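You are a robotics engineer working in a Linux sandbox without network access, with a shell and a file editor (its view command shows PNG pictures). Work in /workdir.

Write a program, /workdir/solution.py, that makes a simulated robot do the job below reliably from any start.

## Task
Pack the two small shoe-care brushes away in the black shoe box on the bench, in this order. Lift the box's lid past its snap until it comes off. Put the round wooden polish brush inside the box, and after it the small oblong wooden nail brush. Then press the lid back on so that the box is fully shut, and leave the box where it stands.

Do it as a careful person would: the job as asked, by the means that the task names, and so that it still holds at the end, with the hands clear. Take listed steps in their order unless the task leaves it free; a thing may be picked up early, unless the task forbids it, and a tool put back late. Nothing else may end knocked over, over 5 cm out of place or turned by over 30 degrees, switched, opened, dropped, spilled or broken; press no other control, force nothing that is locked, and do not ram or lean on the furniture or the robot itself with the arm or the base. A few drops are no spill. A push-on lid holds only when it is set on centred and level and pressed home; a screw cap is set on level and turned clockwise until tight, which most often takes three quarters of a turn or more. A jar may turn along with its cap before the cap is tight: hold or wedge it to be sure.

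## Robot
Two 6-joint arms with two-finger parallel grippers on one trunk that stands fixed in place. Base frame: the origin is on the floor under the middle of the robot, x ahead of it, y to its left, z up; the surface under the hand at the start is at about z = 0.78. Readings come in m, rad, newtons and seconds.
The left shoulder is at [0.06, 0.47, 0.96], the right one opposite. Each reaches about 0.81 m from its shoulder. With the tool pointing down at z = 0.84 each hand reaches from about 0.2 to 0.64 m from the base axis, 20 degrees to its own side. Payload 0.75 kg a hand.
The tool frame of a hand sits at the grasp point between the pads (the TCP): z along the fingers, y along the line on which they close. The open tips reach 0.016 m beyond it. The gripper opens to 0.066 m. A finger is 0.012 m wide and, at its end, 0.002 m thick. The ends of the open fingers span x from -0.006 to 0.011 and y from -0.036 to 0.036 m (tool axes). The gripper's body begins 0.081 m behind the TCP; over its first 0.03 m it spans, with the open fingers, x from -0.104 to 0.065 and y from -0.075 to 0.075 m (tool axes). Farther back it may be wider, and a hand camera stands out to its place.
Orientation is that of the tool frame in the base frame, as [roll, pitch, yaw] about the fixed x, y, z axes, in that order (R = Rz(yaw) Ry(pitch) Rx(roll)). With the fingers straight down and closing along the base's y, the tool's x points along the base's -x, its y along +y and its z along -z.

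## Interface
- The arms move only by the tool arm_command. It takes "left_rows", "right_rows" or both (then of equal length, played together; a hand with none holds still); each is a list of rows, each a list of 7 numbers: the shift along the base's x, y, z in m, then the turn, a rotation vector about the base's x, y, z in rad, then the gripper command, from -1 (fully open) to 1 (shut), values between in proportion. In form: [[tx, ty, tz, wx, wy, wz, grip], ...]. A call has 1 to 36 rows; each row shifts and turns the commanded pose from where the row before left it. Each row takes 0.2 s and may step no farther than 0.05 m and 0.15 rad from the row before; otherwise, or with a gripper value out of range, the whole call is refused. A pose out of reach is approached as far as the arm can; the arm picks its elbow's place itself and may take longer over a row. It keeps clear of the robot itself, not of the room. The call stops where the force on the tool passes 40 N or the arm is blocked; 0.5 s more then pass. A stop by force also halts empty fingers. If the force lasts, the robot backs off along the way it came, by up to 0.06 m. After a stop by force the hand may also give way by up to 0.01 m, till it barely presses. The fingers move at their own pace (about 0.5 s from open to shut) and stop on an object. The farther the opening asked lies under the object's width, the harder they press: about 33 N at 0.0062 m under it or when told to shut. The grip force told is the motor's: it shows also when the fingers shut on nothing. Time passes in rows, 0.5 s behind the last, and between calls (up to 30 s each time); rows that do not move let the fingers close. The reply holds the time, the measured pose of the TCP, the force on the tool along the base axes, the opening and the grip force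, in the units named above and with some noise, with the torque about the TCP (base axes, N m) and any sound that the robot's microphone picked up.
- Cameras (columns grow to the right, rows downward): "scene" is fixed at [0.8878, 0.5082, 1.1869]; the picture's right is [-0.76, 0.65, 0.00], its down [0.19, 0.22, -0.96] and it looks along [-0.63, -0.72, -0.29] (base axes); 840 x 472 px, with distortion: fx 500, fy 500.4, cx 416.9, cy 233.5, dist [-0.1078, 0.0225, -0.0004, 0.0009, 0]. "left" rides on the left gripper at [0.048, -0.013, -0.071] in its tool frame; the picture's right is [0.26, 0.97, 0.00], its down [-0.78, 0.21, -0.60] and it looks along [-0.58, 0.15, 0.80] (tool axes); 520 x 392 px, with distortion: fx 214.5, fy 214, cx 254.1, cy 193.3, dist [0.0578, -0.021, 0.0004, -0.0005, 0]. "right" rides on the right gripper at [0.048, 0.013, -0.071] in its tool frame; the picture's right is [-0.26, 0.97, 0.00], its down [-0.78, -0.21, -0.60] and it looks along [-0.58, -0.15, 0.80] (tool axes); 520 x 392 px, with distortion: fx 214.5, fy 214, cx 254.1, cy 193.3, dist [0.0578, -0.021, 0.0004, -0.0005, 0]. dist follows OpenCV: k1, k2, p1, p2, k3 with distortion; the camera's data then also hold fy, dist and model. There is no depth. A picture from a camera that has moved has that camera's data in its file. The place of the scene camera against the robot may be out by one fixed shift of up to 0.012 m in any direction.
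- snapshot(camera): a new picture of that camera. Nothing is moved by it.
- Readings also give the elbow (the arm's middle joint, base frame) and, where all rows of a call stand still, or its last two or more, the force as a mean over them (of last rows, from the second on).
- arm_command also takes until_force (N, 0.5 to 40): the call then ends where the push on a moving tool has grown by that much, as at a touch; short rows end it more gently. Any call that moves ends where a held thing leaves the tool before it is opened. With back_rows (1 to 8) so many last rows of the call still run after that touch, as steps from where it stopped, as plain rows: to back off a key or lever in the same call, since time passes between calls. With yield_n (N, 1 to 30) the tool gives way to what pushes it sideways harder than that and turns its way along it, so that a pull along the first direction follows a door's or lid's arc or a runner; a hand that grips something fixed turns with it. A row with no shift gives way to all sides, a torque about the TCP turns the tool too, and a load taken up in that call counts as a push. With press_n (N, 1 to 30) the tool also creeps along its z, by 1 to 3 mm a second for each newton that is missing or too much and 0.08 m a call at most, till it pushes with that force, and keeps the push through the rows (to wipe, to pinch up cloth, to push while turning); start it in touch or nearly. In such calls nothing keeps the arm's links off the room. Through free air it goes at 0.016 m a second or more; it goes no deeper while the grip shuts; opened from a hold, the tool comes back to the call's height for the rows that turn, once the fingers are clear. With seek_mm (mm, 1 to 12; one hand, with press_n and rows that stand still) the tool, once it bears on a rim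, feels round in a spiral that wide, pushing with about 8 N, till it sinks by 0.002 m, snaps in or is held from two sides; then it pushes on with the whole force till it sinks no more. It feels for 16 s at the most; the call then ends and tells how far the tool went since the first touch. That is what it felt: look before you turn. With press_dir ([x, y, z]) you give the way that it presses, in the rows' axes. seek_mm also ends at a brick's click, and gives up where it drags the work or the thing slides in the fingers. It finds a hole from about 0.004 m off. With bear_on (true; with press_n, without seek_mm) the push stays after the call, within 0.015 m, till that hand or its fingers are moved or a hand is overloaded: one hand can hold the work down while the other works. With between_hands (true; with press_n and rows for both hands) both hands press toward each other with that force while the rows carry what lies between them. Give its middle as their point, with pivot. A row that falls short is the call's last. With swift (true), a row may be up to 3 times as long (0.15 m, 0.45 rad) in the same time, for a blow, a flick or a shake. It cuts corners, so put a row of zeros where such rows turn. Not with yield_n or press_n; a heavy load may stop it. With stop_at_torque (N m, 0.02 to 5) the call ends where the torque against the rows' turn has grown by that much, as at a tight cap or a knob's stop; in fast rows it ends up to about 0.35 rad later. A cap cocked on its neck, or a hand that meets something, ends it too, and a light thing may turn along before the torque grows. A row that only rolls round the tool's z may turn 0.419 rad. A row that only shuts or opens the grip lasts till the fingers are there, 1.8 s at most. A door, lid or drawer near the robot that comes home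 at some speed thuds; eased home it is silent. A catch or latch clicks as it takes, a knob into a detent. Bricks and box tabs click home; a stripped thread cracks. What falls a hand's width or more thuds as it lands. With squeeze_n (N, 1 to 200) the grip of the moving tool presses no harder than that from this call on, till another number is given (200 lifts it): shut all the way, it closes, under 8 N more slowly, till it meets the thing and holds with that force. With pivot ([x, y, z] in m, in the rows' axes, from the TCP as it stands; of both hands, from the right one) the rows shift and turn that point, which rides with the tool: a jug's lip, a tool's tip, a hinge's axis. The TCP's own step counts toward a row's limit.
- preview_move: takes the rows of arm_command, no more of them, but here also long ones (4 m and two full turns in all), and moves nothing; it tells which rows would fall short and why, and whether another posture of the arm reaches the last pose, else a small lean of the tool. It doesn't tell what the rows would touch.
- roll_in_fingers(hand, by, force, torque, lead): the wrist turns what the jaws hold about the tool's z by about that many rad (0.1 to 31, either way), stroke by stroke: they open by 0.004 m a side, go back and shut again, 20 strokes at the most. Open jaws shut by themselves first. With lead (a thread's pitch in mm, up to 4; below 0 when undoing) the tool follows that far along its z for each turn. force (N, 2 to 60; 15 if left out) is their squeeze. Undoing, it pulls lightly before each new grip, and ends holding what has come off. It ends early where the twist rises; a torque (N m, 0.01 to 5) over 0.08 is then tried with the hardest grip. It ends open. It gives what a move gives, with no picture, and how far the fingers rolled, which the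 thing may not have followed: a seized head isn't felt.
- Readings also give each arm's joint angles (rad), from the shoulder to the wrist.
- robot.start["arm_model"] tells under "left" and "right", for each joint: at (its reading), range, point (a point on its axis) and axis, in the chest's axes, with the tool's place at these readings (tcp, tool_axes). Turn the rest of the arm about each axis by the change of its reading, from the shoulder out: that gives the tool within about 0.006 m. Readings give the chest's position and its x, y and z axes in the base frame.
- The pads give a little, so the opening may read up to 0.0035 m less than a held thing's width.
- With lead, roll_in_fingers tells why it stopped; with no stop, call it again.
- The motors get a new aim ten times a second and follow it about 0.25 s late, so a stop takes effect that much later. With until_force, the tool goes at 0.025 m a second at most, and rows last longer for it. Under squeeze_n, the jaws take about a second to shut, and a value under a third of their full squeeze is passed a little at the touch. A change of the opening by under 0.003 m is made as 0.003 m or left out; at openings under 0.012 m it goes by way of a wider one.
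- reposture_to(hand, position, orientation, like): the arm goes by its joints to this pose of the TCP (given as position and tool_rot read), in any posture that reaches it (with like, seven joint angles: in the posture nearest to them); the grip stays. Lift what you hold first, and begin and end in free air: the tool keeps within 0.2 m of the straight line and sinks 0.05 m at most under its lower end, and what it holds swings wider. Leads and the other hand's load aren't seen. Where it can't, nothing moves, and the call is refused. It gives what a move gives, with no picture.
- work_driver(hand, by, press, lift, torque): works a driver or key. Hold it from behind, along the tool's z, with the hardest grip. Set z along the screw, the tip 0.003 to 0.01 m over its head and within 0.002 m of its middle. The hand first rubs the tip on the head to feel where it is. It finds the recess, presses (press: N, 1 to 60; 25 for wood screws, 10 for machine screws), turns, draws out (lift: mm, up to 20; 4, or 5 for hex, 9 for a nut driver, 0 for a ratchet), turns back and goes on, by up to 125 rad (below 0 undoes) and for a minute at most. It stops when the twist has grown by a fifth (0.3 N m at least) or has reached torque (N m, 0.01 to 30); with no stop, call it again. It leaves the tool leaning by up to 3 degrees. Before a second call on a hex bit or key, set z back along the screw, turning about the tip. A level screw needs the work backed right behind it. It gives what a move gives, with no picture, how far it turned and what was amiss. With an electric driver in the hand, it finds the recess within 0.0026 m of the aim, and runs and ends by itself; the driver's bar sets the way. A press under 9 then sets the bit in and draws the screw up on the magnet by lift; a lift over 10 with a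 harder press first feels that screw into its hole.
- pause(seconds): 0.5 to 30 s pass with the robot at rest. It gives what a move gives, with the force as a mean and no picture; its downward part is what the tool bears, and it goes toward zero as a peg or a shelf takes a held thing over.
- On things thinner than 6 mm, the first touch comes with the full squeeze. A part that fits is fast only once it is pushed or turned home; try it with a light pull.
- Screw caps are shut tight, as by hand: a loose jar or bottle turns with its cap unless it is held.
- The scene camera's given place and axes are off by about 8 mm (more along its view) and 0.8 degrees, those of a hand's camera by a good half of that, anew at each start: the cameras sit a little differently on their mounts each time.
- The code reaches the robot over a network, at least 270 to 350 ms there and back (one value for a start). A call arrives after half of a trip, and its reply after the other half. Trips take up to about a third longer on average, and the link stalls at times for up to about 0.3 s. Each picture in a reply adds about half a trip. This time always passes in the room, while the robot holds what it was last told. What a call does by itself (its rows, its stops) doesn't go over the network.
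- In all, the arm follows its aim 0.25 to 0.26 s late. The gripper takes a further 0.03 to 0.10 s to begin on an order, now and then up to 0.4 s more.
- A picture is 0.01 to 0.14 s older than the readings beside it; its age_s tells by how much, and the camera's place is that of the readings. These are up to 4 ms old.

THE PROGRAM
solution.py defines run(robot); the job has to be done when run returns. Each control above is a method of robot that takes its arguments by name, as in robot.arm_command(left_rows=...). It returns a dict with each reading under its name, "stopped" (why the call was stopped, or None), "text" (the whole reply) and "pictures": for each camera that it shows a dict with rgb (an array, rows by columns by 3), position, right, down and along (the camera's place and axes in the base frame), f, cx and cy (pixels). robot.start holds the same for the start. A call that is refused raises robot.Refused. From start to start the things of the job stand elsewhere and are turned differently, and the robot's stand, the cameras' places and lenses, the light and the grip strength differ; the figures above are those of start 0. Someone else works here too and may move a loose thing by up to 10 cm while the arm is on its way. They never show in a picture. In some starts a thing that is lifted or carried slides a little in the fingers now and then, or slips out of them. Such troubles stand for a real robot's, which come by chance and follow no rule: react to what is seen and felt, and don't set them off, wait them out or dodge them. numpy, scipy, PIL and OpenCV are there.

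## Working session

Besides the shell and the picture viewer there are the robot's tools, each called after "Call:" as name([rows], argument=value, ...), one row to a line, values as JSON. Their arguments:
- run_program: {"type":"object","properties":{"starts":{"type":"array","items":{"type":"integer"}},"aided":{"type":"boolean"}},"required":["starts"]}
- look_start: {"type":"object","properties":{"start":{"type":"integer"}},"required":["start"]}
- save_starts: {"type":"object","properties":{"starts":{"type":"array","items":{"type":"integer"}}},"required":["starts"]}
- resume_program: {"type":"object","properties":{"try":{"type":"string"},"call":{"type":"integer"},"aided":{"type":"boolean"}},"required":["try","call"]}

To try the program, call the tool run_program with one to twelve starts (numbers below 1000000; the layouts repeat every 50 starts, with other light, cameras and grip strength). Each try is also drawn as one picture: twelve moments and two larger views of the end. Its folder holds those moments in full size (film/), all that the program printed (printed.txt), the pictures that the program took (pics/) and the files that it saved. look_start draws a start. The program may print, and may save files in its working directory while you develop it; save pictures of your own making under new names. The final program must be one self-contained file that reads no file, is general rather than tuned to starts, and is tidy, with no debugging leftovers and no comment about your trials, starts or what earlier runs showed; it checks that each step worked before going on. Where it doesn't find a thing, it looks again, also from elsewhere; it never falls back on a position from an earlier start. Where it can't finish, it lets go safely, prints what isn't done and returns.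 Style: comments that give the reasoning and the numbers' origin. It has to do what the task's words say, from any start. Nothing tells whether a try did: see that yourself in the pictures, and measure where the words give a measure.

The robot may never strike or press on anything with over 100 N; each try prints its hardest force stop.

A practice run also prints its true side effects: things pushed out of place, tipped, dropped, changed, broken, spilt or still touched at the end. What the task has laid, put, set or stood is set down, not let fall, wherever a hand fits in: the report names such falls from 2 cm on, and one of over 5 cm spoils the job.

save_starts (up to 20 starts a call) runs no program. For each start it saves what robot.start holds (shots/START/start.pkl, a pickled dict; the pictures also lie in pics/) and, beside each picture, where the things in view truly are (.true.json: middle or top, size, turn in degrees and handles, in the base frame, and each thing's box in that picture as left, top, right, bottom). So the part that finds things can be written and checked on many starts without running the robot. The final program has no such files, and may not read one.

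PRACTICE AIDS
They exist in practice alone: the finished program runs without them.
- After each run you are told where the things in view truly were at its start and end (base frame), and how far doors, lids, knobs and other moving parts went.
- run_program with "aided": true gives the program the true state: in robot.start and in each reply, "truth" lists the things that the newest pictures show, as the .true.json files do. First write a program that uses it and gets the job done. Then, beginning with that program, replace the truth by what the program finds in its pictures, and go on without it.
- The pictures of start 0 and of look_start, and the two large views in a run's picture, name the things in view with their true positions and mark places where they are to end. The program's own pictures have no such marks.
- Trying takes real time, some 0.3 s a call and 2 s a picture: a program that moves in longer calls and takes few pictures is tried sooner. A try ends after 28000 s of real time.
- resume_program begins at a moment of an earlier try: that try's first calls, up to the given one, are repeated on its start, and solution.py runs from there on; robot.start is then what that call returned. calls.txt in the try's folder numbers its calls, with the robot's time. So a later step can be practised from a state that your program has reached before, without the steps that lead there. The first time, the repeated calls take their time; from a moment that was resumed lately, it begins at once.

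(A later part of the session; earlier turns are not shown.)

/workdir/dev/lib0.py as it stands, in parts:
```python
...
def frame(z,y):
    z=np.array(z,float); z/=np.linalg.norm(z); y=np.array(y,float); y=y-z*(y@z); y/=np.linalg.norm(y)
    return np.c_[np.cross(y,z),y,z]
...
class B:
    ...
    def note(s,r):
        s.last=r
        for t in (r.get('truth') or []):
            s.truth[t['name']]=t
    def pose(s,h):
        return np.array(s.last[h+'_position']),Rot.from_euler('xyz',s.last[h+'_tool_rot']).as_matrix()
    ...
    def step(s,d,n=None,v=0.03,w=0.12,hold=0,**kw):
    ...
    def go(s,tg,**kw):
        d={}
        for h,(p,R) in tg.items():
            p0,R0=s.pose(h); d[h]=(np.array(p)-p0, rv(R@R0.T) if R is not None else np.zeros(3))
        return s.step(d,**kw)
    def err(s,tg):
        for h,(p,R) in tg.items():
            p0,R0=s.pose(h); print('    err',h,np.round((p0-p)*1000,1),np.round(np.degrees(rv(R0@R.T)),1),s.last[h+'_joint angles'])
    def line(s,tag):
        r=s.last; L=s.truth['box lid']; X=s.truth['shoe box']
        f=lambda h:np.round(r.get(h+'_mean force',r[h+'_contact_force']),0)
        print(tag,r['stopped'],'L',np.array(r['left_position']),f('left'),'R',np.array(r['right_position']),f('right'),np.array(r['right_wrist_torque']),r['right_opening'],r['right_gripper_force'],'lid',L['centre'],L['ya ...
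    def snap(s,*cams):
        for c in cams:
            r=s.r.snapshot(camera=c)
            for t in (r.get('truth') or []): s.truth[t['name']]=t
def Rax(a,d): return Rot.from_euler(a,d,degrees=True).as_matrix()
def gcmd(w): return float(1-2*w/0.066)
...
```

Call:
run_program(starts=[12], aided=true)

```text
start 12: the program ran to its end; ended at 24 s after 20 calls; force stops 0; side effects: shoe box is still touched; picture: runs/004_start12/film.png
truly, at the start (base frame, m): shoe box middle [0.46, -0.05, 0.838], turned -90.0 degrees; round polish brush middle [0.626, 0.158, 0.811], turned -107.0 degrees; nail brush middle [0.305, 0.202, 0.797], turned -180.0 degrees; box lid middle [0.46, -0.05, 0.882], turned -90.0 degrees
truly, at the end (base frame, m): shoe box middle [0.461, -0.048, 0.838], turned -90.0 degrees; round polish brush middle [0.626, 0.158, 0.811], turned -107.0 degrees; nail brush middle [0.305, 0.202, 0.797], turned -180.0 degrees; box lid middle [0.461, -0.048, 0.882], turned -90.0 degrees; black school shoe middle [0.61, 0.438, 0.822], turned -89.0 degrees; black polish lid middle [0.805, 0.27, 0.799], turned -90.0 degrees; black polish tin middle [0.805, 0.27, 0.79], turned -90.0 degrees; sponge middle [0.87, 0.01, 0.796]
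above None L [0.46   0.1795 1.0075] [-7.  2.  1.] R [ 0.4583 -0.2806  1.0097] [-14.   0.   0.] [-0.26 -0.15 -0.22] 0.0299 0.1 lid [0.46, -0.05, 0.882] -90.0 0 [0.864, 0.9] box [0.46, -0.05, 0.838] -90.0 0 [0.78, 0.896]
    err left [ 0.   2.7 -1.8] [ 0.   0.9 -0.5] [0.354, 0.286, 0.0, 1.562, 0.826, 1.145, -1.52]
    err right [-2.5 -0.6 -1.1] [-0.1  0.9  0.3] [0.023, 0.29, 0.0, 1.752, 1.159, 1.412, -2.0]
down None L [0.4556 0.1387 0.8564] [-12.   6.   4.] R [ 0.4605 -0.2431  0.861 ] [ 2. -1.  6.] [0.16 0.09 0.35] 0.0299 0.0 lid [0.46, -0.05, 0.882] -90.0 0 [0.864, 0.9] box [0.46, -0.05, 0.838] -90.0 0 [0.78, 0.896]
down None L [0.4595 0.1371 0.858 ] [-10.   6.   3.] R [ 0.4595 -0.2396  0.8585] [-3. -2.  6.] [0.19 0.13 0.31] 0.0299 0.1 lid [0.46, -0.05, 0.882] -90.0 0 [0.864, 0.9] box [0.46, -0.05, 0.838] -90.0 0 [0.78, 0.896]
    err left [-0.5  0.3 -1.3] [0.1 0.1 0.3] [0.449, 0.548, 0.0, 1.689, 1.047, 0.822, -1.834]
    err right [-1.3  0.4 -2.3] [-0.1  0.2 -0.3] [0.12, 0.604, 0.0, 1.841, 1.328, 1.196, -2.379]
in None L [0.4607 0.1301 0.8576] [-12.   7.   3.] R [ 0.458  -0.2311  0.858 ] [-3. -2.  5.] [0.19 0.07 0.38] 0.0299 0.1 lid [0.46, -0.05, 0.882] -90.0 0 [0.864, 0.9] box [0.46, -0.05, 0.838] -90.0 0 [0.78, 0.896]
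in None L [0.4603 0.1229 0.8573] [-12.   8.   3.] R [ 0.4573 -0.2237  0.8558] [-12.  -4.   6.] [0.12 0.11 0.33] 0.0299 0.1 lid [0.46, -0.049, 0.882] -90.0 0 [0.864, 0.9] box [0.46, -0.049, 0.838] -90.0 0 [0.78, 0.896]
in None L [0.4644 0.1222 0.8558] [-13.  15.   4.] R [ 0.4605 -0.2223  0.8553] [-12. -11.   6.] [0.12 0.13 0.29] 0.0299 0.0 lid [0.46, -0.049, 0.882] -90.0 0 [0.864, 0.9] box [0.46, -0.049, 0.838] -90.0 0 [0.78, 0.896]
in None L [0.4689 0.1213 0.8539] [-13.  20.   4.] R [ 0.4632 -0.2211  0.8541] [-12. -16.   6.] [0.07 0.07 0.29] 0.0299 0.0 lid [0.46, -0.048, 0.882] -90.0 0 [0.864, 0.9] box [0.46, -0.048, 0.838] -90.0 0 [0.78, 0.896]
in None L [0.473  0.121  0.8512] [-13.  26.   4.] R [ 0.4671 -0.2201  0.8525] [-11. -22.   6.] [0.04 0.06 0.24] 0.0299 0.0 lid [0.46, -0.048, 0.882] -90.0 0 [0.864, 0.9] box [0.46, -0.048, 0.838] -90.0 0 [0.78, 0.896]
    err left [13.   4.2 -8.1] [ 1.4 -0.1  2.2] [0.478, 0.597, 0.0, 1.611, 1.007, 0.787, -1.749]
    err right [ 6.3 -0.1 -8.3] [-1.1  0.7 -2.7] [0.171, 0.618, 0.0, 1.824, 1.375, 1.129, -2.349]
```

```bash
cd /workdir && ls runs/004_start12/pics/*.png | tr '\n' ' '; cat > dev/mont.py <<'EOF'
import sys,cv2,numpy as np
# usage: mont.py cols scale files...
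cols=int(sys.argv[1]); sc=float(sys.argv[2]); ims=[]
for f in sys.argv[3:]:
    im=cv2.imread(f); im=(255*(im/255.)**0.65).astype(np.uint8)
    if im.shape[1]!=520:
        im=cv2.resize(im,(520,int(520*im.shape[0]/im.shape[1])),interpolation=cv2.INTER_AREA); im=np.vstack([im,np.zeros((392,520,3),np.uint8)])[:392]
    im=cv2.resize(im,None,fx=sc,fy=sc,interpolation=cv2.INTER_CUBIC if sc>1 else cv2.INTER_AREA)
    cv2.putText(im,f.split('/')[-1],(4,16),0,0.5,(0,255,255),1); ims.append(im)
while len(ims)%cols: ims.append(ims[0]*0)
cv2.imwrite('/workdir/dev/o.png',np.vstack([np.hstack(ims[i:i+cols]) for i in range(0,len(ims),cols)]))
EOF
python3 dev/mont.py 3 1 $(ls runs/004_start12/pics/0*.png | tail -8)
```

```text
runs/004_start12/pics/000_left.png runs/004_start12/pics/000_right.png runs/004_start12/pics/000_scene.png runs/004_start12/pics/004_left.png runs/004_start12/pics/005_right.png runs/004_start12/pics/007_left.png runs/004_start12/pics/008_right.png runs/004_start12/pics/012_left.png runs/004_start12/pics/013_right.png runs/004_start12/pics/014_scene.png runs/004_start12/pics/021_left.png runs/004_start12/pics/022_right.png runs/004_start12/pics/023_scene.png 
```

View /workdir/dev/o.png

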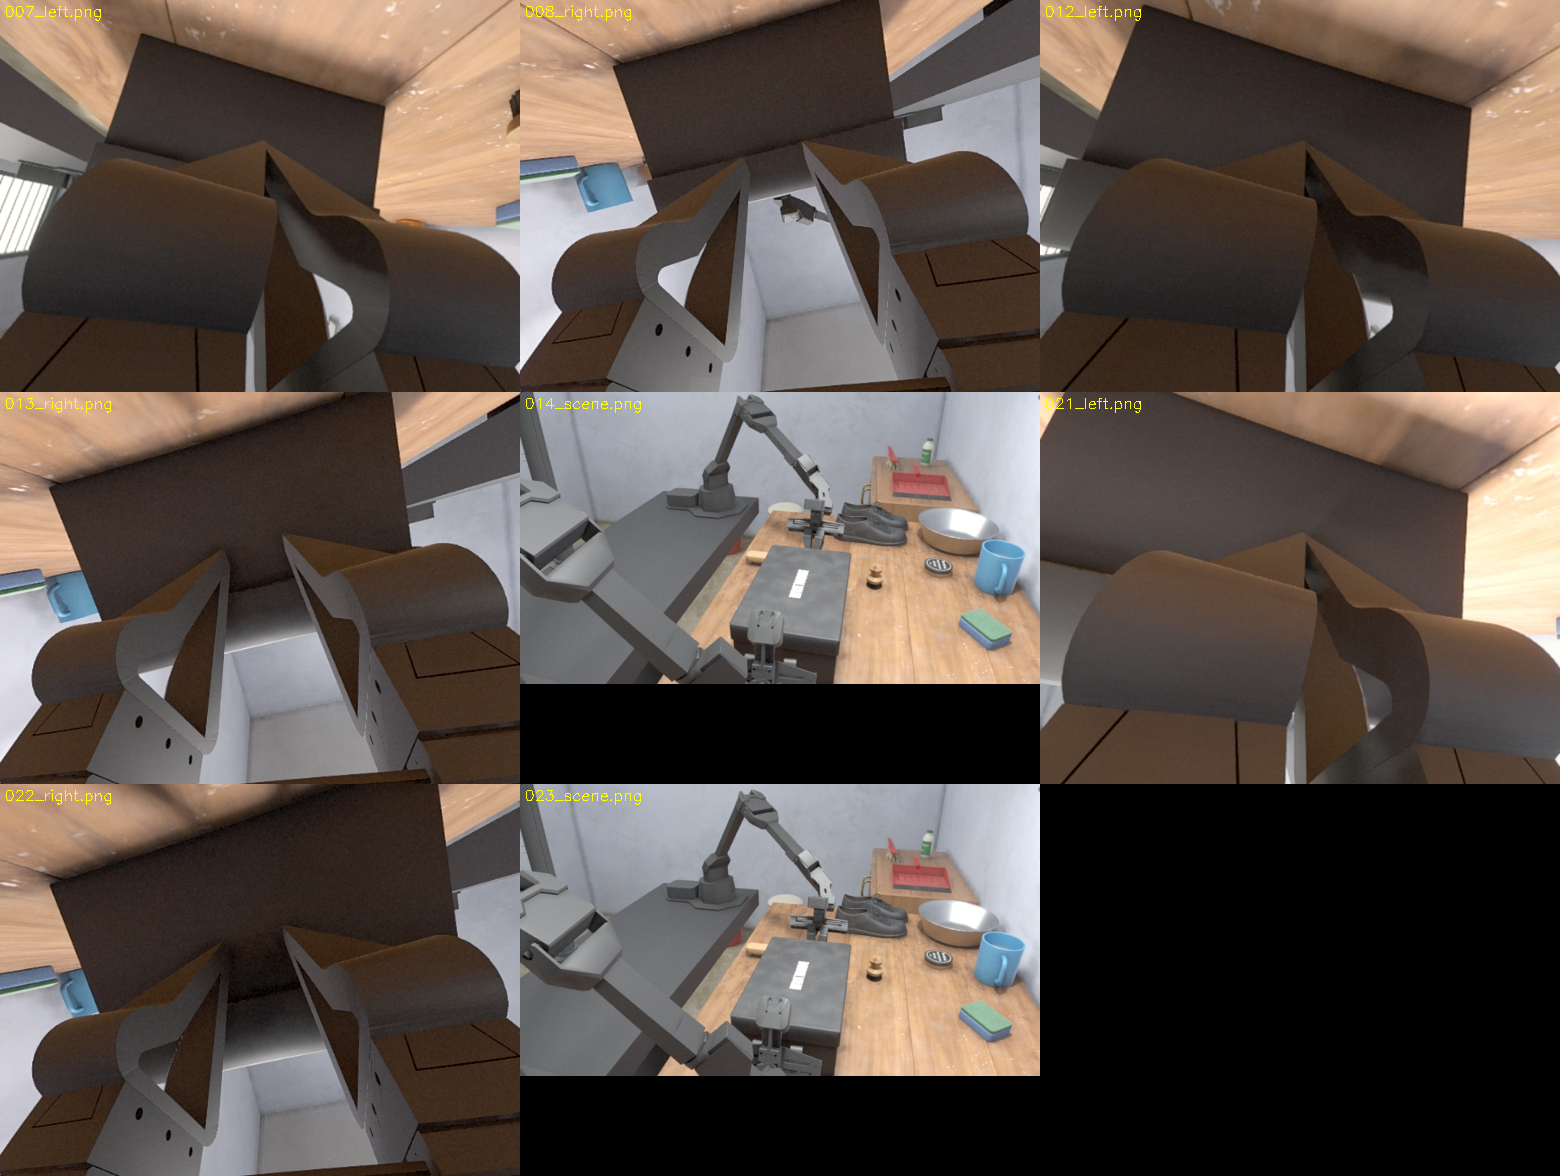

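```bash
cd /workdir && cat > dev/e4.py <<'EOF'
def run(robot):
    b=B(robot); b.grip={'left':1.,'right':gcmd(0.03)}
    b.step({'left':([0,0,-0.006],Z),'right':([0,0,0.012],Z)},n=2,hold=2); b.line('up')
    for i in range(9):
        p,R=b.pose('right'); piv=0.016*R[:,2]-0.016*R[:,1]
        b.step({'right':(Z,[0,np.radians(6),0])},n=2,hold=2,pivot=list(piv)); b.line('roll')
        if i%2==0: b.snap('right')
    b.snap('scene')
EOF
cat dev/lib0.py dev/e4.py > solution.py
```

```text
(no output)
```

Call:
resume_program(try="runs/004_start12", call=20, aided=true)

```text
start 12: the program ran to its end; ended at 44 s after 16 calls; force stops 0; side effects: shoe box is still touched; shoe box/cap is still touched; picture: runs/005_start12/film.png
truly, at the start (base frame, m): shoe box middle [0.46, -0.05, 0.838], turned -90.0 degrees; round polish brush middle [0.626, 0.158, 0.811], turned -107.0 degrees; nail brush middle [0.305, 0.202, 0.797], turned -180.0 degrees; box lid middle [0.46, -0.05, 0.882], turned -90.0 degrees
truly, at the end (base frame, m): shoe box middle [0.465, -0.047, 0.845], turned -88.0 degrees; round polish brush middle [0.626, 0.158, 0.811], turned -107.0 degrees; nail brush middle [0.305, 0.202, 0.797], turned -180.0 degrees; box lid middle [0.465, -0.043, 0.889], turned -88.0 degrees; black school shoe middle [0.61, 0.438, 0.822], turned -89.0 degrees; black polish lid middle [0.805, 0.27, 0.799], turned -90.0 degrees; black polish tin middle [0.805, 0.27, 0.79], turned -90.0 degrees; sponge middle [0.87, 0.01, 0.796]
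up None L [0.4736 0.1212 0.847 ] [-7. 23.  5.] R [ 0.4675 -0.2196  0.8528] [ -7. -19.  -3.] [-0.37 -0.14 -0.66] 0.0299 0.1 lid [0.461, -0.048, 0.882] -90.0 0 [0.864, 0.9] box [0.461, -0.048, 0.838] -90.0 0 [0.78, 0.896]
roll None L [0.4738 0.1212 0.8466] [-6. 23.  5.] R [ 0.4688 -0.2184  0.8619] [-11. -20.   3.] [-0.51 -0.18 -0.52] 0.0299 0.1 lid [0.462, -0.047, 0.884] -89.0 1 [0.864, 0.904] box [0.462, -0.048, 0.84] -89.0 1 [0.78, 0.9]
roll None L [0.474  0.1214 0.8462] [-6. 23.  4.] R [ 0.4695 -0.2182  0.8674] [-14. -20.   5.] [-0.35 -0.12 -0.64] 0.0299 0.1 lid [0.462, -0.046, 0.886] -89.0 2 [0.864, 0.909] box [0.462, -0.047, 0.842] -89.0 2 [0.78, 0.904]
roll None L [0.4741 0.1215 0.8459] [-6. 23.  5.] R [ 0.4708 -0.2176  0.869 ] [-15. -20.   5.] [-0.4  -0.21 -0.62] 0.0299 0.1 lid [0.462, -0.046, 0.887] -89.0 2 [0.864, 0.91] box [0.462, -0.047, 0.843] -89.0 2 [0.78, 0.905]
roll None L [0.4745 0.1217 0.8457] [-5. 22.  4.] R [ 0.4725 -0.2176  0.8697] [-15. -21.   5.] [-0.41 -0.2  -0.55] 0.0299 0.1 lid [0.462, -0.046, 0.887] -89.0 2 [0.864, 0.91] box [0.462, -0.047, 0.843] -89.0 2 [0.78, 0.906]
roll None L [0.4745 0.1218 0.8455] [-5. 22.  4.] R [ 0.473  -0.2174  0.8706] [-13. -19.   5.] [-0.43 -0.05 -0.2 ] 0.0299 0.0 lid [0.462, -0.046, 0.887] -89.0 2 [0.864, 0.91] box [0.462, -0.047, 0.843] -89.0 2 [0.78, 0.906]
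roll None L [0.4746 0.1218 0.8452] [-5. 22.  4.] R [ 0.4739 -0.2173  0.8723] [-16. -20.   5.] [-0.4  -0.24 -0.52] 0.0299 0.0 lid [0.463, -0.045, 0.889] -89.0 2 [0.864, 0.914] box [0.463, -0.047, 0.844] -89.0 2 [0.78, 0.909]
roll None L [0.4743 0.1218 0.8448] [-4. 21.  3.] R [ 0.4759 -0.2173  0.8717] [-16. -20.   6.] [-0.58 -0.24 -0.38] 0.0299 0.1 lid [0.464, -0.045, 0.889] -88.0 3 [0.864, 0.915] box [0.464, -0.047, 0.845] -88.0 3 [0.78, 0.91]
roll None L [0.4743 0.1218 0.8445] [-4. 22.  4.] R [ 0.4759 -0.2173  0.8714] [-16. -20.   6.] [-0.75 -0.25 -0.19] 0.0299 0.0 lid [0.464, -0.045, 0.89] -88.0 3 [0.864, 0.916] box [0.464, -0.047, 0.845] -88.0 3 [0.78, 0.911]
roll None L [0.4743 0.1218 0.8443] [-4. 22.  3.] R [ 0.4773 -0.2175  0.8717] [-16. -20.   6.] [-0.77 -0.22 -0.15] 0.0299 0.0 lid [0.465, -0.043, 0.889] -88.0 3 [0.863, 0.915] box [0.465, -0.047, 0.845] -88.0 3 [0.78, 0.911]
```

```bash
cd /workdir && python3 dev/mont.py 3 1 $(ls runs/005_start12/pics/0*.png | tail -6)
```

```text
(no output)
```

View /workdir/dev/o.png

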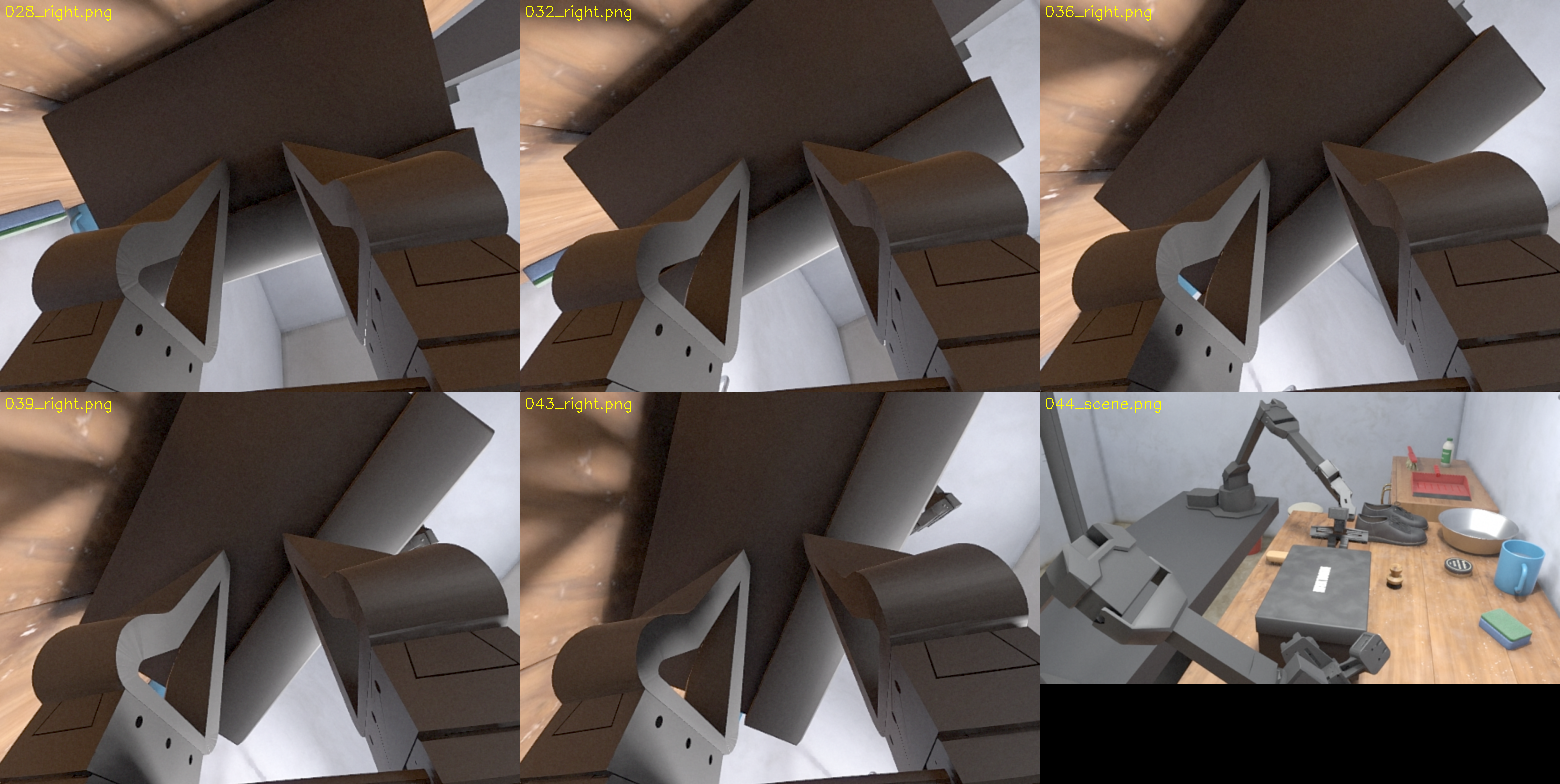

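```bash
cd /workdir && tail -3 runs/005_start12/calls.txt; cat > dev/e5.py <<'EOF'
def run(robot):
    b=B(robot); b.grip={'left':1.,'right':gcmd(0.03)}
    print([k for k in robot.start if 'left' not in k and 'right' not in k])
    for w in (0.034,0.038,0.042,0.046,0.05):
        b.grip['right']=gcmd(w)
        r=b.step({'right':(Z,Z)},n=2,hold=2); b.line('open')
        print([l for l in r['text'].split('\n') if not l.startswith(('left','right','chest','time'))])
    b.snap('right','left','scene')
EOF
cat dev/lib0.py dev/e5.py > solution.py
```

```text
34 42.4 s arm_command
35 42.7 s snapshot
36 43.2 s snapshot
```

Call:
resume_program(try="runs/005_start12", call=36, aided=true)

```text
start 12: the program ran to its end; ended at 54 s after 8 calls; force stops 0; side effects: shoe box is still touched; shoe box/cap is still touched; picture: runs/006_start12/film.png
truly, at the start (base frame, m): shoe box middle [0.46, -0.05, 0.838], turned -90.0 degrees; round polish brush middle [0.626, 0.158, 0.811], turned -107.0 degrees; nail brush middle [0.305, 0.202, 0.797], turned -180.0 degrees; box lid middle [0.46, -0.05, 0.882], turned -90.0 degrees
truly, at the end (base frame, m): shoe box middle [0.47, -0.047, 0.843], turned -88.0 degrees; round polish brush middle [0.626, 0.158, 0.811], turned -107.0 degrees; nail brush middle [0.305, 0.202, 0.797], turned -180.0 degrees; box lid middle [0.47, -0.043, 0.894], turned -88.0 degrees; black school shoe middle [0.61, 0.438, 0.822], turned -89.0 degrees; black polish lid middle [0.805, 0.27, 0.799], turned -90.0 degrees; black polish tin middle [0.805, 0.27, 0.79], turned -90.0 degrees; sponge middle [0.87, 0.01, 0.796]
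['stopped', 'text', 'time', 'chest position', 'chest axes', 'taken', 'truth', 'pictures', 'arm_model']
open None L [0.4745 0.122  0.844 ] [-3. 21.  3.] R [ 0.4784 -0.2182  0.8719] [-13. -20.   5.] [-0.5  -0.15  0.01] 0.0338 0.0 lid [0.466, -0.044, 0.892] -89.0 3 [0.867, 0.917] box [0.466, -0.047, 0.845] -88.0 3 [0.78, 0.91]
[]
open None L [0.4744 0.1218 0.8438] [-3. 20.  3.] R [ 0.4787 -0.218   0.8721] [ -8. -19.   4.] [-0.54 -0.17  0.05] 0.0377 0.0 lid [0.467, -0.043, 0.892] -88.0 3 [0.863, 0.92] box [0.467, -0.047, 0.844] -88.0 2 [0.78, 0.909]
[]
open None L [0.4745 0.1216 0.8434] [-3. 21.  3.] R [ 0.4789 -0.2181  0.8721] [ -4. -19.   4.] [-0.53  0.01  0.15] 0.0408 0.1 lid [0.468, -0.042, 0.892] -88.0 4 [0.863, 0.92] box [0.469, -0.047, 0.844] -88.0 2 [0.78, 0.907]
[]
open None L [0.4745 0.1219 0.8431] [-3. 21.  3.] R [ 0.4791 -0.2183  0.8721] [ -4. -20.   4.] [-0.44  0.    0.22] 0.045 0.0 lid [0.47, -0.043, 0.893] -88.0 4 [0.863, 0.923] box [0.47, -0.047, 0.843] -88.0 2 [0.78, 0.906]
[]
open None L [0.4744 0.1217 0.843 ] [-3. 20.  3.] R [ 0.4789 -0.2184  0.8726] [-13. -20.   6.] [-0.54 -0.13 -0.25] 0.0489 0.0 lid [0.47, -0.043, 0.894] -88.0 4 [0.863, 0.925] box [0.47, -0.047, 0.843] -88.0 2 [0.78, 0.905]
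[]
```

```bash
cd /workdir && cat > dev/e6.py <<'EOF'
def run(robot):
    b=B(robot); b.grip={'left':1.,'right':gcmd(0.03)}
    print(robot.start['taken'])
    b.step({'right':(Z,Z)},n=2,hold=2); b.line('close')
    p,R=b.pose('right'); piv=0.016*R[:,2]-0.016*R[:,1]
    b.step({'right':([0,0,-0.014],[0,np.radians(-20),0])},n=5,hold=2,pivot=list(piv)); b.line('unroll')
    b.step({'right':([0,-0.02,0],Z),'left':([0,0.02,0],Z)},n=4,hold=2); b.line('ease')
    b.step({'right':([0,-0.04,0],Z),'left':([0,0.04,0.02],Z)},n=4,hold=2); b.line('back')
    b.grip={'left':-1.,'right':-1.}
    L=b.truth['box lid']; c=np.array(L['centre']); Rz=Rax('z',L['yaw']+90)
    e=np.radians(8); Rp=Rz@frame([0,np.cos(e),-np.sin(e)],[0,0,1])
    def tg(gap): return {'right':(c+Rz@[0,-0.1555-gap,0]-0.016*Rp[:,2],Rp)}
    for i in range(2): b.go(tg(0.05)); b.line('pre')
    b.snap('right','left')
    for i in range(2): b.go(tg(0.005)); b.line('near')
    b.err(tg(0)); b.snap('right')
    for i in range(4):
        b.step({'right':([0,0.003,0],Z)},n=1,hold=2); b.line('in')
    b.snap('right')
EOF
cat dev/lib0.py dev/e6.py > solution.py
```

```text
(no output)
```

Call:
resume_program(try="runs/006_start12", call=44, aided=true)

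```text
start 12: the program ran to its end; ended at 76 s after 16 calls; force stops 0; side effects: shoe box is still touched; picture: runs/007_start12/film.png
truly, at the start (base frame, m): shoe box middle [0.46, -0.05, 0.838], turned -90.0 degrees; round polish brush middle [0.626, 0.158, 0.811], turned -107.0 degrees; nail brush middle [0.305, 0.202, 0.797], turned -180.0 degrees; box lid middle [0.46, -0.05, 0.882], turned -90.0 degrees
truly, at the end (base frame, m): shoe box middle [0.467, -0.039, 0.838], turned -90.0 degrees; round polish brush middle [0.626, 0.158, 0.811], turned -107.0 degrees; nail brush middle [0.305, 0.202, 0.797], turned -180.0 degrees; box lid middle [0.467, -0.039, 0.883], turned -90.0 degrees; black school shoe middle [0.61, 0.438, 0.822], turned -89.0 degrees; black polish lid middle [0.805, 0.27, 0.799], turned -90.0 degrees; black polish tin middle [0.805, 0.27, 0.79], turned -90.0 degrees; black school shoe middle [0.622, 0.551, 0.823], turned -87.0 degrees; sponge middle [0.87, 0.01, 0.796]
[0.474  0.1213 0.8429] [-2. 19.  3.] R [ 0.4711 -0.219   0.841 ] [ 17. -16. -11.] [0.03 0.23 0.15] 0.0302 0.1 lid [0.467, -0.045, 0.883] -90.0 0 [0.865, 0.901] box [0.467, -0.048, 0.838] -90.0 0 [0.78, 0.896]
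ease None L [0.4625 0.123  0.8358] [12. -3. -5.] R [ 0.4645 -0.221   0.8433] [ 16.  -0. -11.] [-0.25 -0.12 -0.42] 0.0302 0.0 lid [0.467, -0.048, 0.883] -90.0 0 [0.865, 0.901] box [0.467, -0.048, 0.838] -90.0 0 [0.78, 0.896]
back None L [0.4583 0.1567 0.8574] [14. -7. -7.] R [ 0.4633 -0.2559  0.847 ] [ 15.   3. -11.] [-0.21 -0.12 -0.38] 0.0302 0.0 lid [0.467, -0.048, 0.883] -90.0 0 [0.865, 0.901] box [0.467, -0.048, 0.838] -90.0 0 [0.78, 0.896]
pre None L [0.458  0.157  0.8576] [10. -7. -8.] R [ 0.4679 -0.27    0.8863] [ 13.  -0. -10.] [0.2  0.05 0.32] 0.066 0.1 lid [0.467, -0.048, 0.883] -90.0 0 [0.865, 0.901] box [0.467, -0.048, 0.838] -90.0 0 [0.78, 0.896]
pre None L [0.4579 0.1571 0.8578] [10. -5. -7.] R [ 0.4684 -0.2696  0.8878] [11.  1. -8.] [-0.42 -0.02 -0.17] 0.066 0.0 lid [0.467, -0.048, 0.883] -90.0 0 [0.865, 0.901] box [0.467, -0.048, 0.838] -90.0 0 [0.78, 0.896]
near None L [0.458  0.1574 0.8577] [ 9. -5. -7.] R [ 0.4656 -0.2283  0.8908] [-9. -2.  1.] [0.22 0.07 0.31] 0.066 0.2 lid [0.467, -0.048, 0.883] -90.0 0 [0.865, 0.901] box [0.467, -0.048, 0.838] -90.0 0 [0.78, 0.896]
near None L [0.458  0.1574 0.8578] [ 8. -4. -6.] R [ 0.4672 -0.2229  0.8907] [-12.  -4.   6.] [0.19 0.01 0.28] 0.066 0.1 lid [0.467, -0.048, 0.883] -90.0 0 [0.865, 0.901] box [0.467, -0.048, 0.838] -90.0 0 [0.78, 0.896]
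    err right [ 0.2 -3.6  5.5] [ 0.2 -0.9 -0. ] [0.12, 0.665, 0.0, 1.843, 1.588, 1.389, -0.948]
in None L [0.4579 0.1575 0.8581] [ 8. -4. -6.] R [ 0.4669 -0.2191  0.8902] [-9. -3.  5.] [0.18 0.02 0.33] 0.066 0.0 lid [0.467, -0.048, 0.883] -90.0 0 [0.865, 0.901] box [0.467, -0.048, 0.838] -90.0 0 [0.78, 0.896]
in None L [0.4576 0.1576 0.8585] [ 8. -4. -6.] R [ 0.4672 -0.2168  0.8903] [-11.  -4.   5.] [0.19 0.01 0.35] 0.066 0.0 lid [0.467, -0.046, 0.883] -90.0 0 [0.865, 0.901] box [0.467, -0.046, 0.838] -90.0 0 [0.78, 0.896]
in None L [0.4576 0.1576 0.8587] [ 7. -4. -6.] R [ 0.4675 -0.2137  0.89  ] [-12.  -4.   7.] [0.21 0.03 0.32] 0.066 0.1 lid [0.468, -0.043, 0.883] -90.0 0 [0.865, 0.901] box [0.467, -0.043, 0.838] -90.0 0 [0.78, 0.896]
in None L [0.4576 0.1577 0.8589] [ 7. -3. -6.] R [ 0.4676 -0.2099  0.89  ] [-12.  -4.   6.] [ 0.17 -0.02  0.36] 0.066 0.0 lid [0.467, -0.039, 0.883] -90.0 0 [0.865, 0.901] box [0.467, -0.039, 0.838] -90.0 0 [0.78, 0.896]
```

```bash
cd /workdir && head -3 runs/007_start12/printed.txt | cut -c1-330; python3 dev/mont.py 2 1.3 $(ls runs/007_start12/pics/0*.png | tail -4); tail -1 runs/007_start12/calls.txt
```

```text
close None L [0.4741 0.1215 0.8429] [-2. 20.  2.] R [ 0.4793 -0.2182  0.8726] [  1. -18.   4.] [-0.34  0.08  0.25] 0.0302 0.0 lid [0.467, -0.042, 0.892] -89.0 3 [0.865, 0.919] box [0.467, -0.047, 0.846] -89.0 3 [0.78, 0.913]
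unroll None L [0.474  0.1213 0.8429] [-2. 19.  3.] R [ 0.4711 -0.219   0.841 ] [ 17. -16. -11.] [0.03 0.23 0.15] 0.0302 0.1 lid [0.467, -0.045, 0.883] -90.0 0 [0.865, 0.901] box [0.467, -0.048, 0.838] -90.0 0 [0.78, 0.896]
60 75.7 s snapshot
```

View /workdir/dev/o.png

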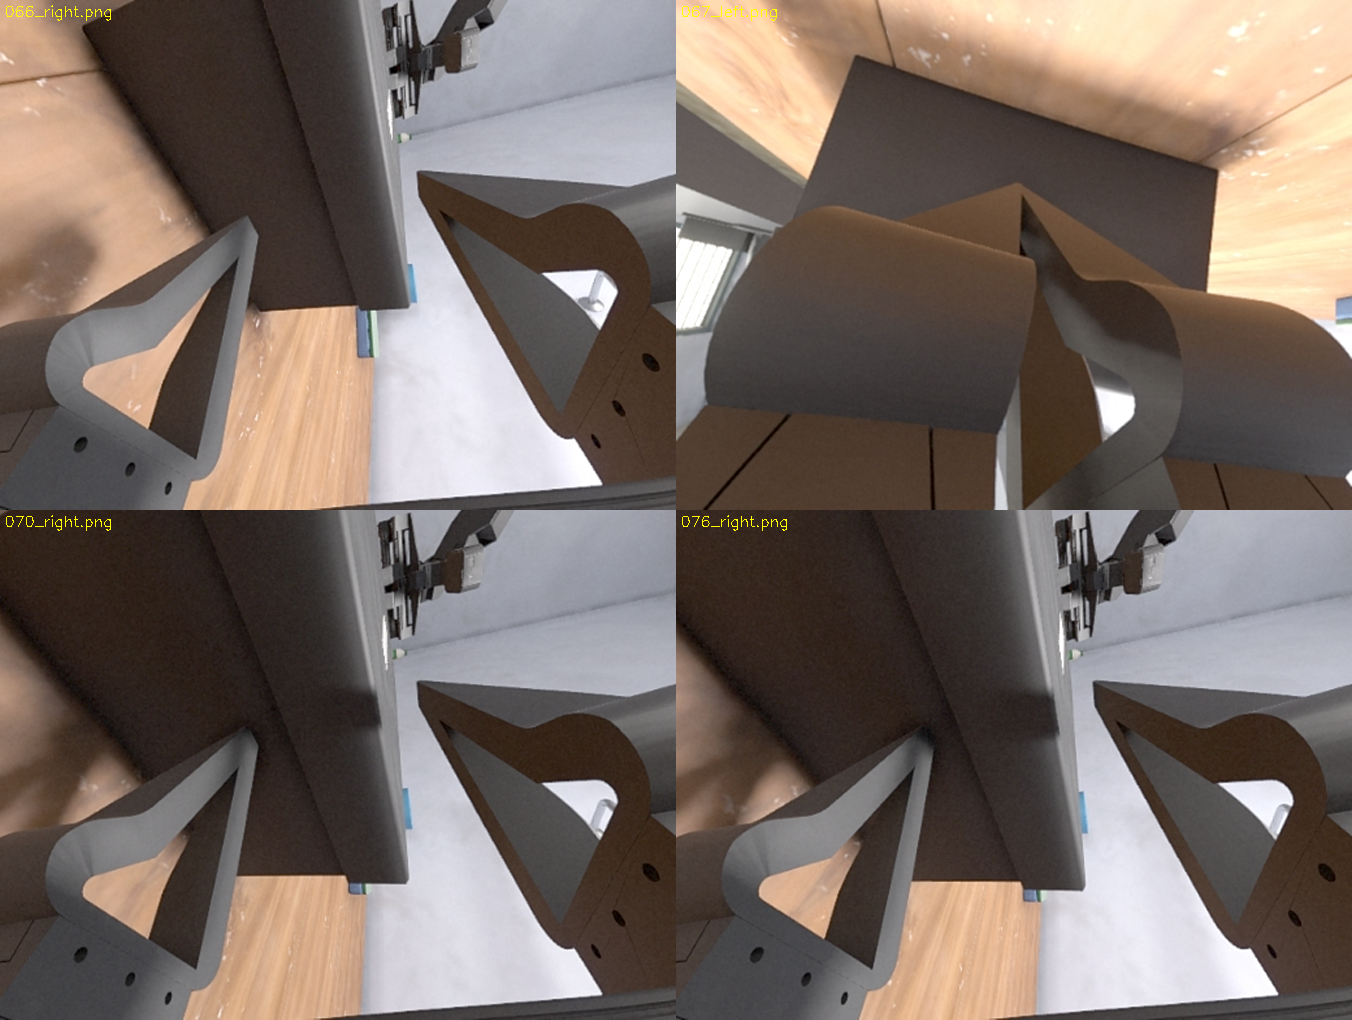

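```bash
cd /workdir && cat > dev/e7.py <<'EOF'
def run(robot):
    b=B(robot); b.grip={'left':-1.,'right':gcmd(0.046)}
    b.step({'right':([0,0,-0.003],Z)},n=2,hold=2); b.line('half')
    b.grip['right']=1.
    b.step({'right':(Z,Z)},n=2,hold=3); b.line('shut'); b.snap('right')
    for i in range(10):
        r=b.step({'right':([0,0,0.01],Z)},n=2,hold=2); b.line('up')
        print([l for l in r['text'].split('\n') if not l.startswith(('left','right','chest','time'))],r['right_tool_rot'])
    b.snap('right','left','scene')
EOF
sed -i "s/print(tag,r\['stopped'\],'L',np.array(r\['left_position'\]),f('left'),/print(tag,r['stopped'] or '',*(['L',np.array(r['left_position']),f('left')] if getattr(s,'both',0) else []),/" dev/lib0.py
cat dev/lib0.py dev/e7.py > solution.py
```

```text
(no output)
```

Call:
resume_program(try="runs/007_start12", call=60, aided=true)

```text
start 12: the program ran to its end; ended at 98 s after 16 calls; force stops 0; side effects: shoe box/cap is still touched; picture: runs/008_start12/film.png
truly, at the start (base frame, m): shoe box middle [0.46, -0.05, 0.838], turned -90.0 degrees; round polish brush middle [0.626, 0.158, 0.811], turned -107.0 degrees; nail brush middle [0.305, 0.202, 0.797], turned -180.0 degrees; box lid middle [0.46, -0.05, 0.882], turned -90.0 degrees
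truly, at the end (base frame, m): shoe box middle [0.467, -0.036, 0.838], turned -89.0 degrees; round polish brush middle [0.626, 0.158, 0.811], turned -107.0 degrees; nail brush middle [0.305, 0.202, 0.797], turned -180.0 degrees; box lid middle [0.47, -0.036, 0.96], turned -90.0 degrees; black school shoe middle [0.61, 0.438, 0.822], turned -89.0 degrees; black polish lid middle [0.805, 0.27, 0.799], turned -90.0 degrees; black polish tin middle [0.805, 0.27, 0.79], turned -90.0 degrees; black school shoe middle [0.622, 0.551, 0.823], turned -87.0 degrees; sponge middle [0.87, 0.01, 0.796]
half  R [ 0.4677 -0.2097  0.8869] [-11.  -2.   7.] [0.1  0.01 0.  ] 0.046 0.1 lid [0.468, -0.037, 0.883] -90.0 0 [0.865, 0.901] box [0.467, -0.037, 0.838] -90.0 0 [0.78, 0.896]
shut  R [ 0.4688 -0.209   0.8886] [-9. -2.  8.] [-0.14  0.   -0.1 ] 0.0351 29.5 lid [0.467, -0.036, 0.884] -89.0 1 [0.863, 0.904] box [0.467, -0.036, 0.838] -89.0 0 [0.78, 0.896]
up  R [ 0.4689 -0.209   0.8888] [ 2.  0. -3.] [ 0.12 -0.2  -0.11] 0.0351 29.7 lid [0.468, -0.036, 0.884] -89.0 1 [0.863, 0.904] box [0.468, -0.036, 0.838] -89.0 0 [0.78, 0.896]
[] [1.702, 0.012, 3.14]
up  R [ 0.4684 -0.2091  0.8925] [ 11.   2. -11.] [ 0.39 -0.07  0.09] 0.0351 29.5 lid [0.467, -0.036, 0.886] -89.0 1 [0.865, 0.907] box [0.468, -0.036, 0.838] -89.0 0 [0.78, 0.896]
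[] [1.705, -0.009, 3.141]
up  R [ 0.4682 -0.2093  0.9022] [ 14.   2. -11.] [0.14 0.03 0.05] 0.0351 29.5 lid [0.467, -0.036, 0.895] -89.0 2 [0.874, 0.916] box [0.467, -0.036, 0.838] -89.0 0 [0.78, 0.896]
[] [1.709, -0.014, -3.14]
up  R [ 0.4688 -0.2091  0.9117] [ 13.   1. -11.] [0.24 0.04 0.13] 0.0351 29.6 lid [0.468, -0.036, 0.904] -90.0 2 [0.883, 0.925] box [0.467, -0.036, 0.838] -89.0 0 [0.78, 0.896]
[] [1.707, -0.016, -3.141]
up  R [ 0.4688 -0.2089  0.9208] [  7.   1. -10.] [0.25 0.01 0.12] 0.0351 29.8 lid [0.468, -0.036, 0.913] -90.0 2 [0.891, 0.934] box [0.467, -0.036, 0.838] -89.0 0 [0.78, 0.896]
[] [1.708, -0.021, 3.141]
up  R [ 0.4689 -0.209   0.9292] [  5.   0. -10.] [0.22 0.05 0.13] 0.0351 30.0 lid [0.468, -0.036, 0.921] -90.0 2 [0.9, 0.942] box [0.467, -0.036, 0.838] -89.0 0 [0.78, 0.896]
[] [1.709, -0.023, 3.141]
up  R [ 0.4686 -0.209   0.9399] [  3.  -0. -10.] [0.21 0.   0.14] 0.0351 29.9 lid [0.469, -0.036, 0.931] -90.0 2 [0.91, 0.953] box [0.467, -0.036, 0.838] -89.0 0 [0.78, 0.896]
[] [1.711, -0.024, -3.14]
up  R [ 0.4685 -0.2091  0.9499] [  6.   0. -10.] [0.24 0.04 0.1 ] 0.0351 29.6 lid [0.469, -0.036, 0.941] -90.0 2 [0.919, 0.962] box [0.467, -0.036, 0.838] -89.0 0 [0.78, 0.896]
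[] [1.711, -0.023, -3.14]
up  R [ 0.4683 -0.2091  0.9582] [  3.   0. -10.] [0.2  0.02 0.13] 0.0351 29.7 lid [0.469, -0.036, 0.949] -90.0 2 [0.927, 0.971] box [0.467, -0.036, 0.838] -89.0 0 [0.78, 0.896]
[] [1.711, -0.024, -3.14]
up  R [ 0.4689 -0.2092  0.9685] [  0.  -0. -10.] [0.2  0.05 0.07] 0.0351 29.7 lid [0.47, -0.036, 0.959] -90.0 2 [0.937, 0.981] box [0.467, -0.036, 0.838] -89.0 0 [0.78, 0.896]
[] [1.711, -0.028, -3.141]
```

```bash
cd /workdir && python3 dev/mont.py 2 1.3 $(ls runs/008_start12/pics/0*.png | tail -4); tail -1 runs/008_start12/calls.txt
```

```text
76 97.8 s snapshot
```

View /workdir/dev/o.png

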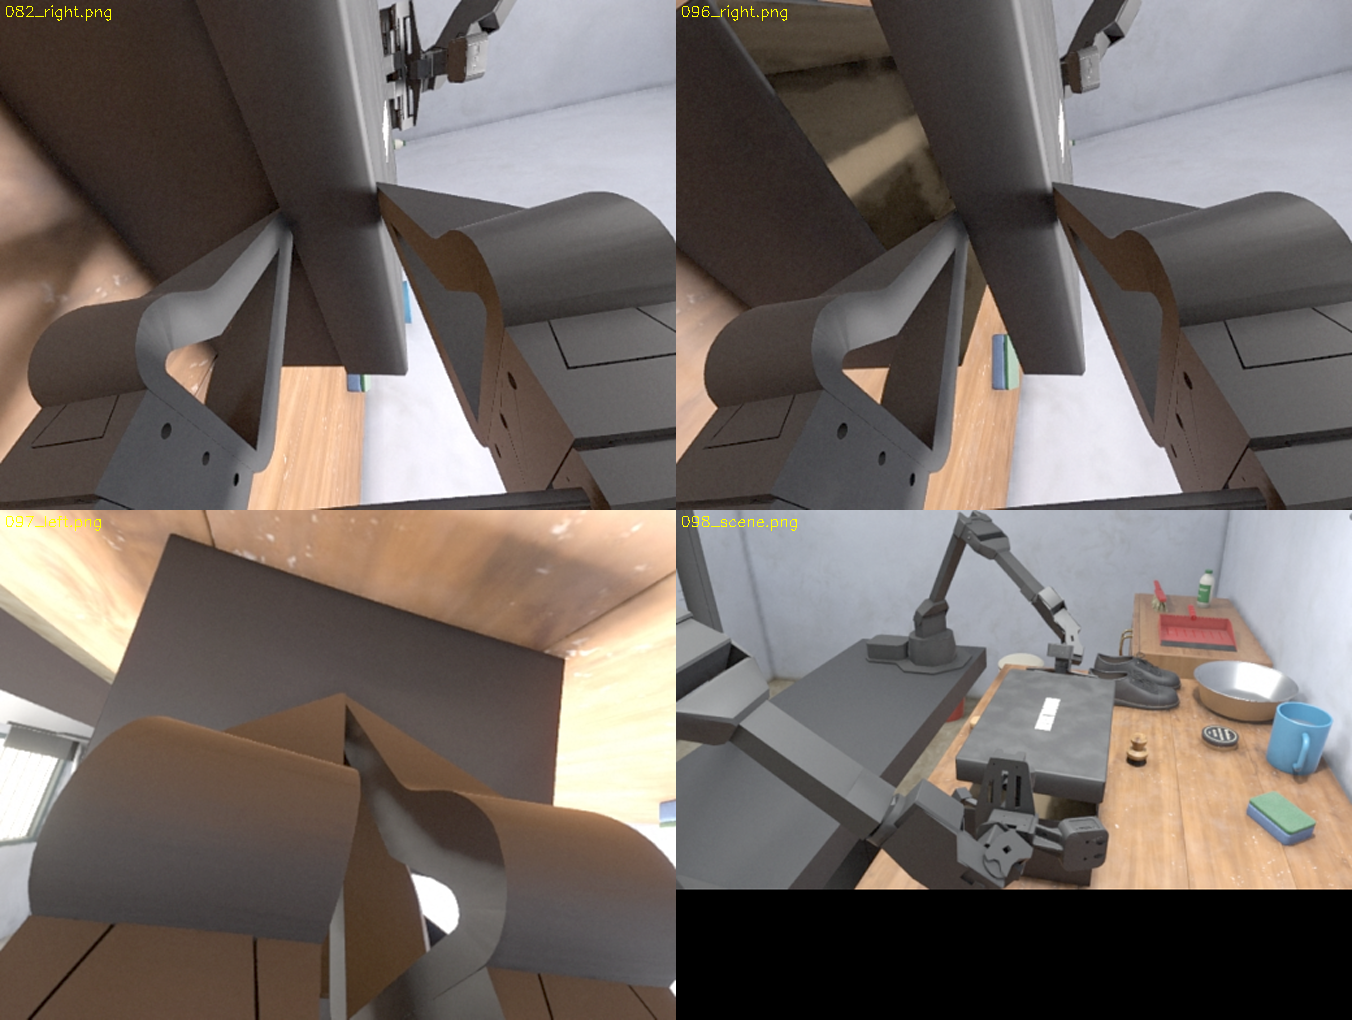

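```bash
cd /workdir
cat > dev/e8.py <<'EOF'
def run(robot):
    b=B(robot); b.grip={'left':1.,'right':1.}
    def ex(r): 
        x=[l for l in r['text'].split('\n') if not l.startswith(('left','right','chest','time'))]
        if x: print(x)
    b.step({'right':([0,-0.3,0],Z)},v=0.02,hold=2); b.line('aside'); b.snap('scene')
    for i in range(3): b.note(robot.pause(seconds=20)); b.line('wait')
    b.step({'right':([0,0.3,0],Z)},v=0.02,hold=2); b.line('back')
    for i in range(12):
        r=b.step({'right':([0,0,-0.008],Z)},n=2,hold=2); b.line('down'); ex(r)
    b.grip['right']=gcmd(0.055)
    r=b.step({'right':(Z,Z)},n=2,hold=2); b.line('open'); ex(r)
    r=b.step({'right':([0,-0.04,0],Z)},n=4,hold=2); b.line('off'); ex(r)
EOF
cat dev/lib0.py dev/e8.py > solution.py
```

```text
(no output)
```

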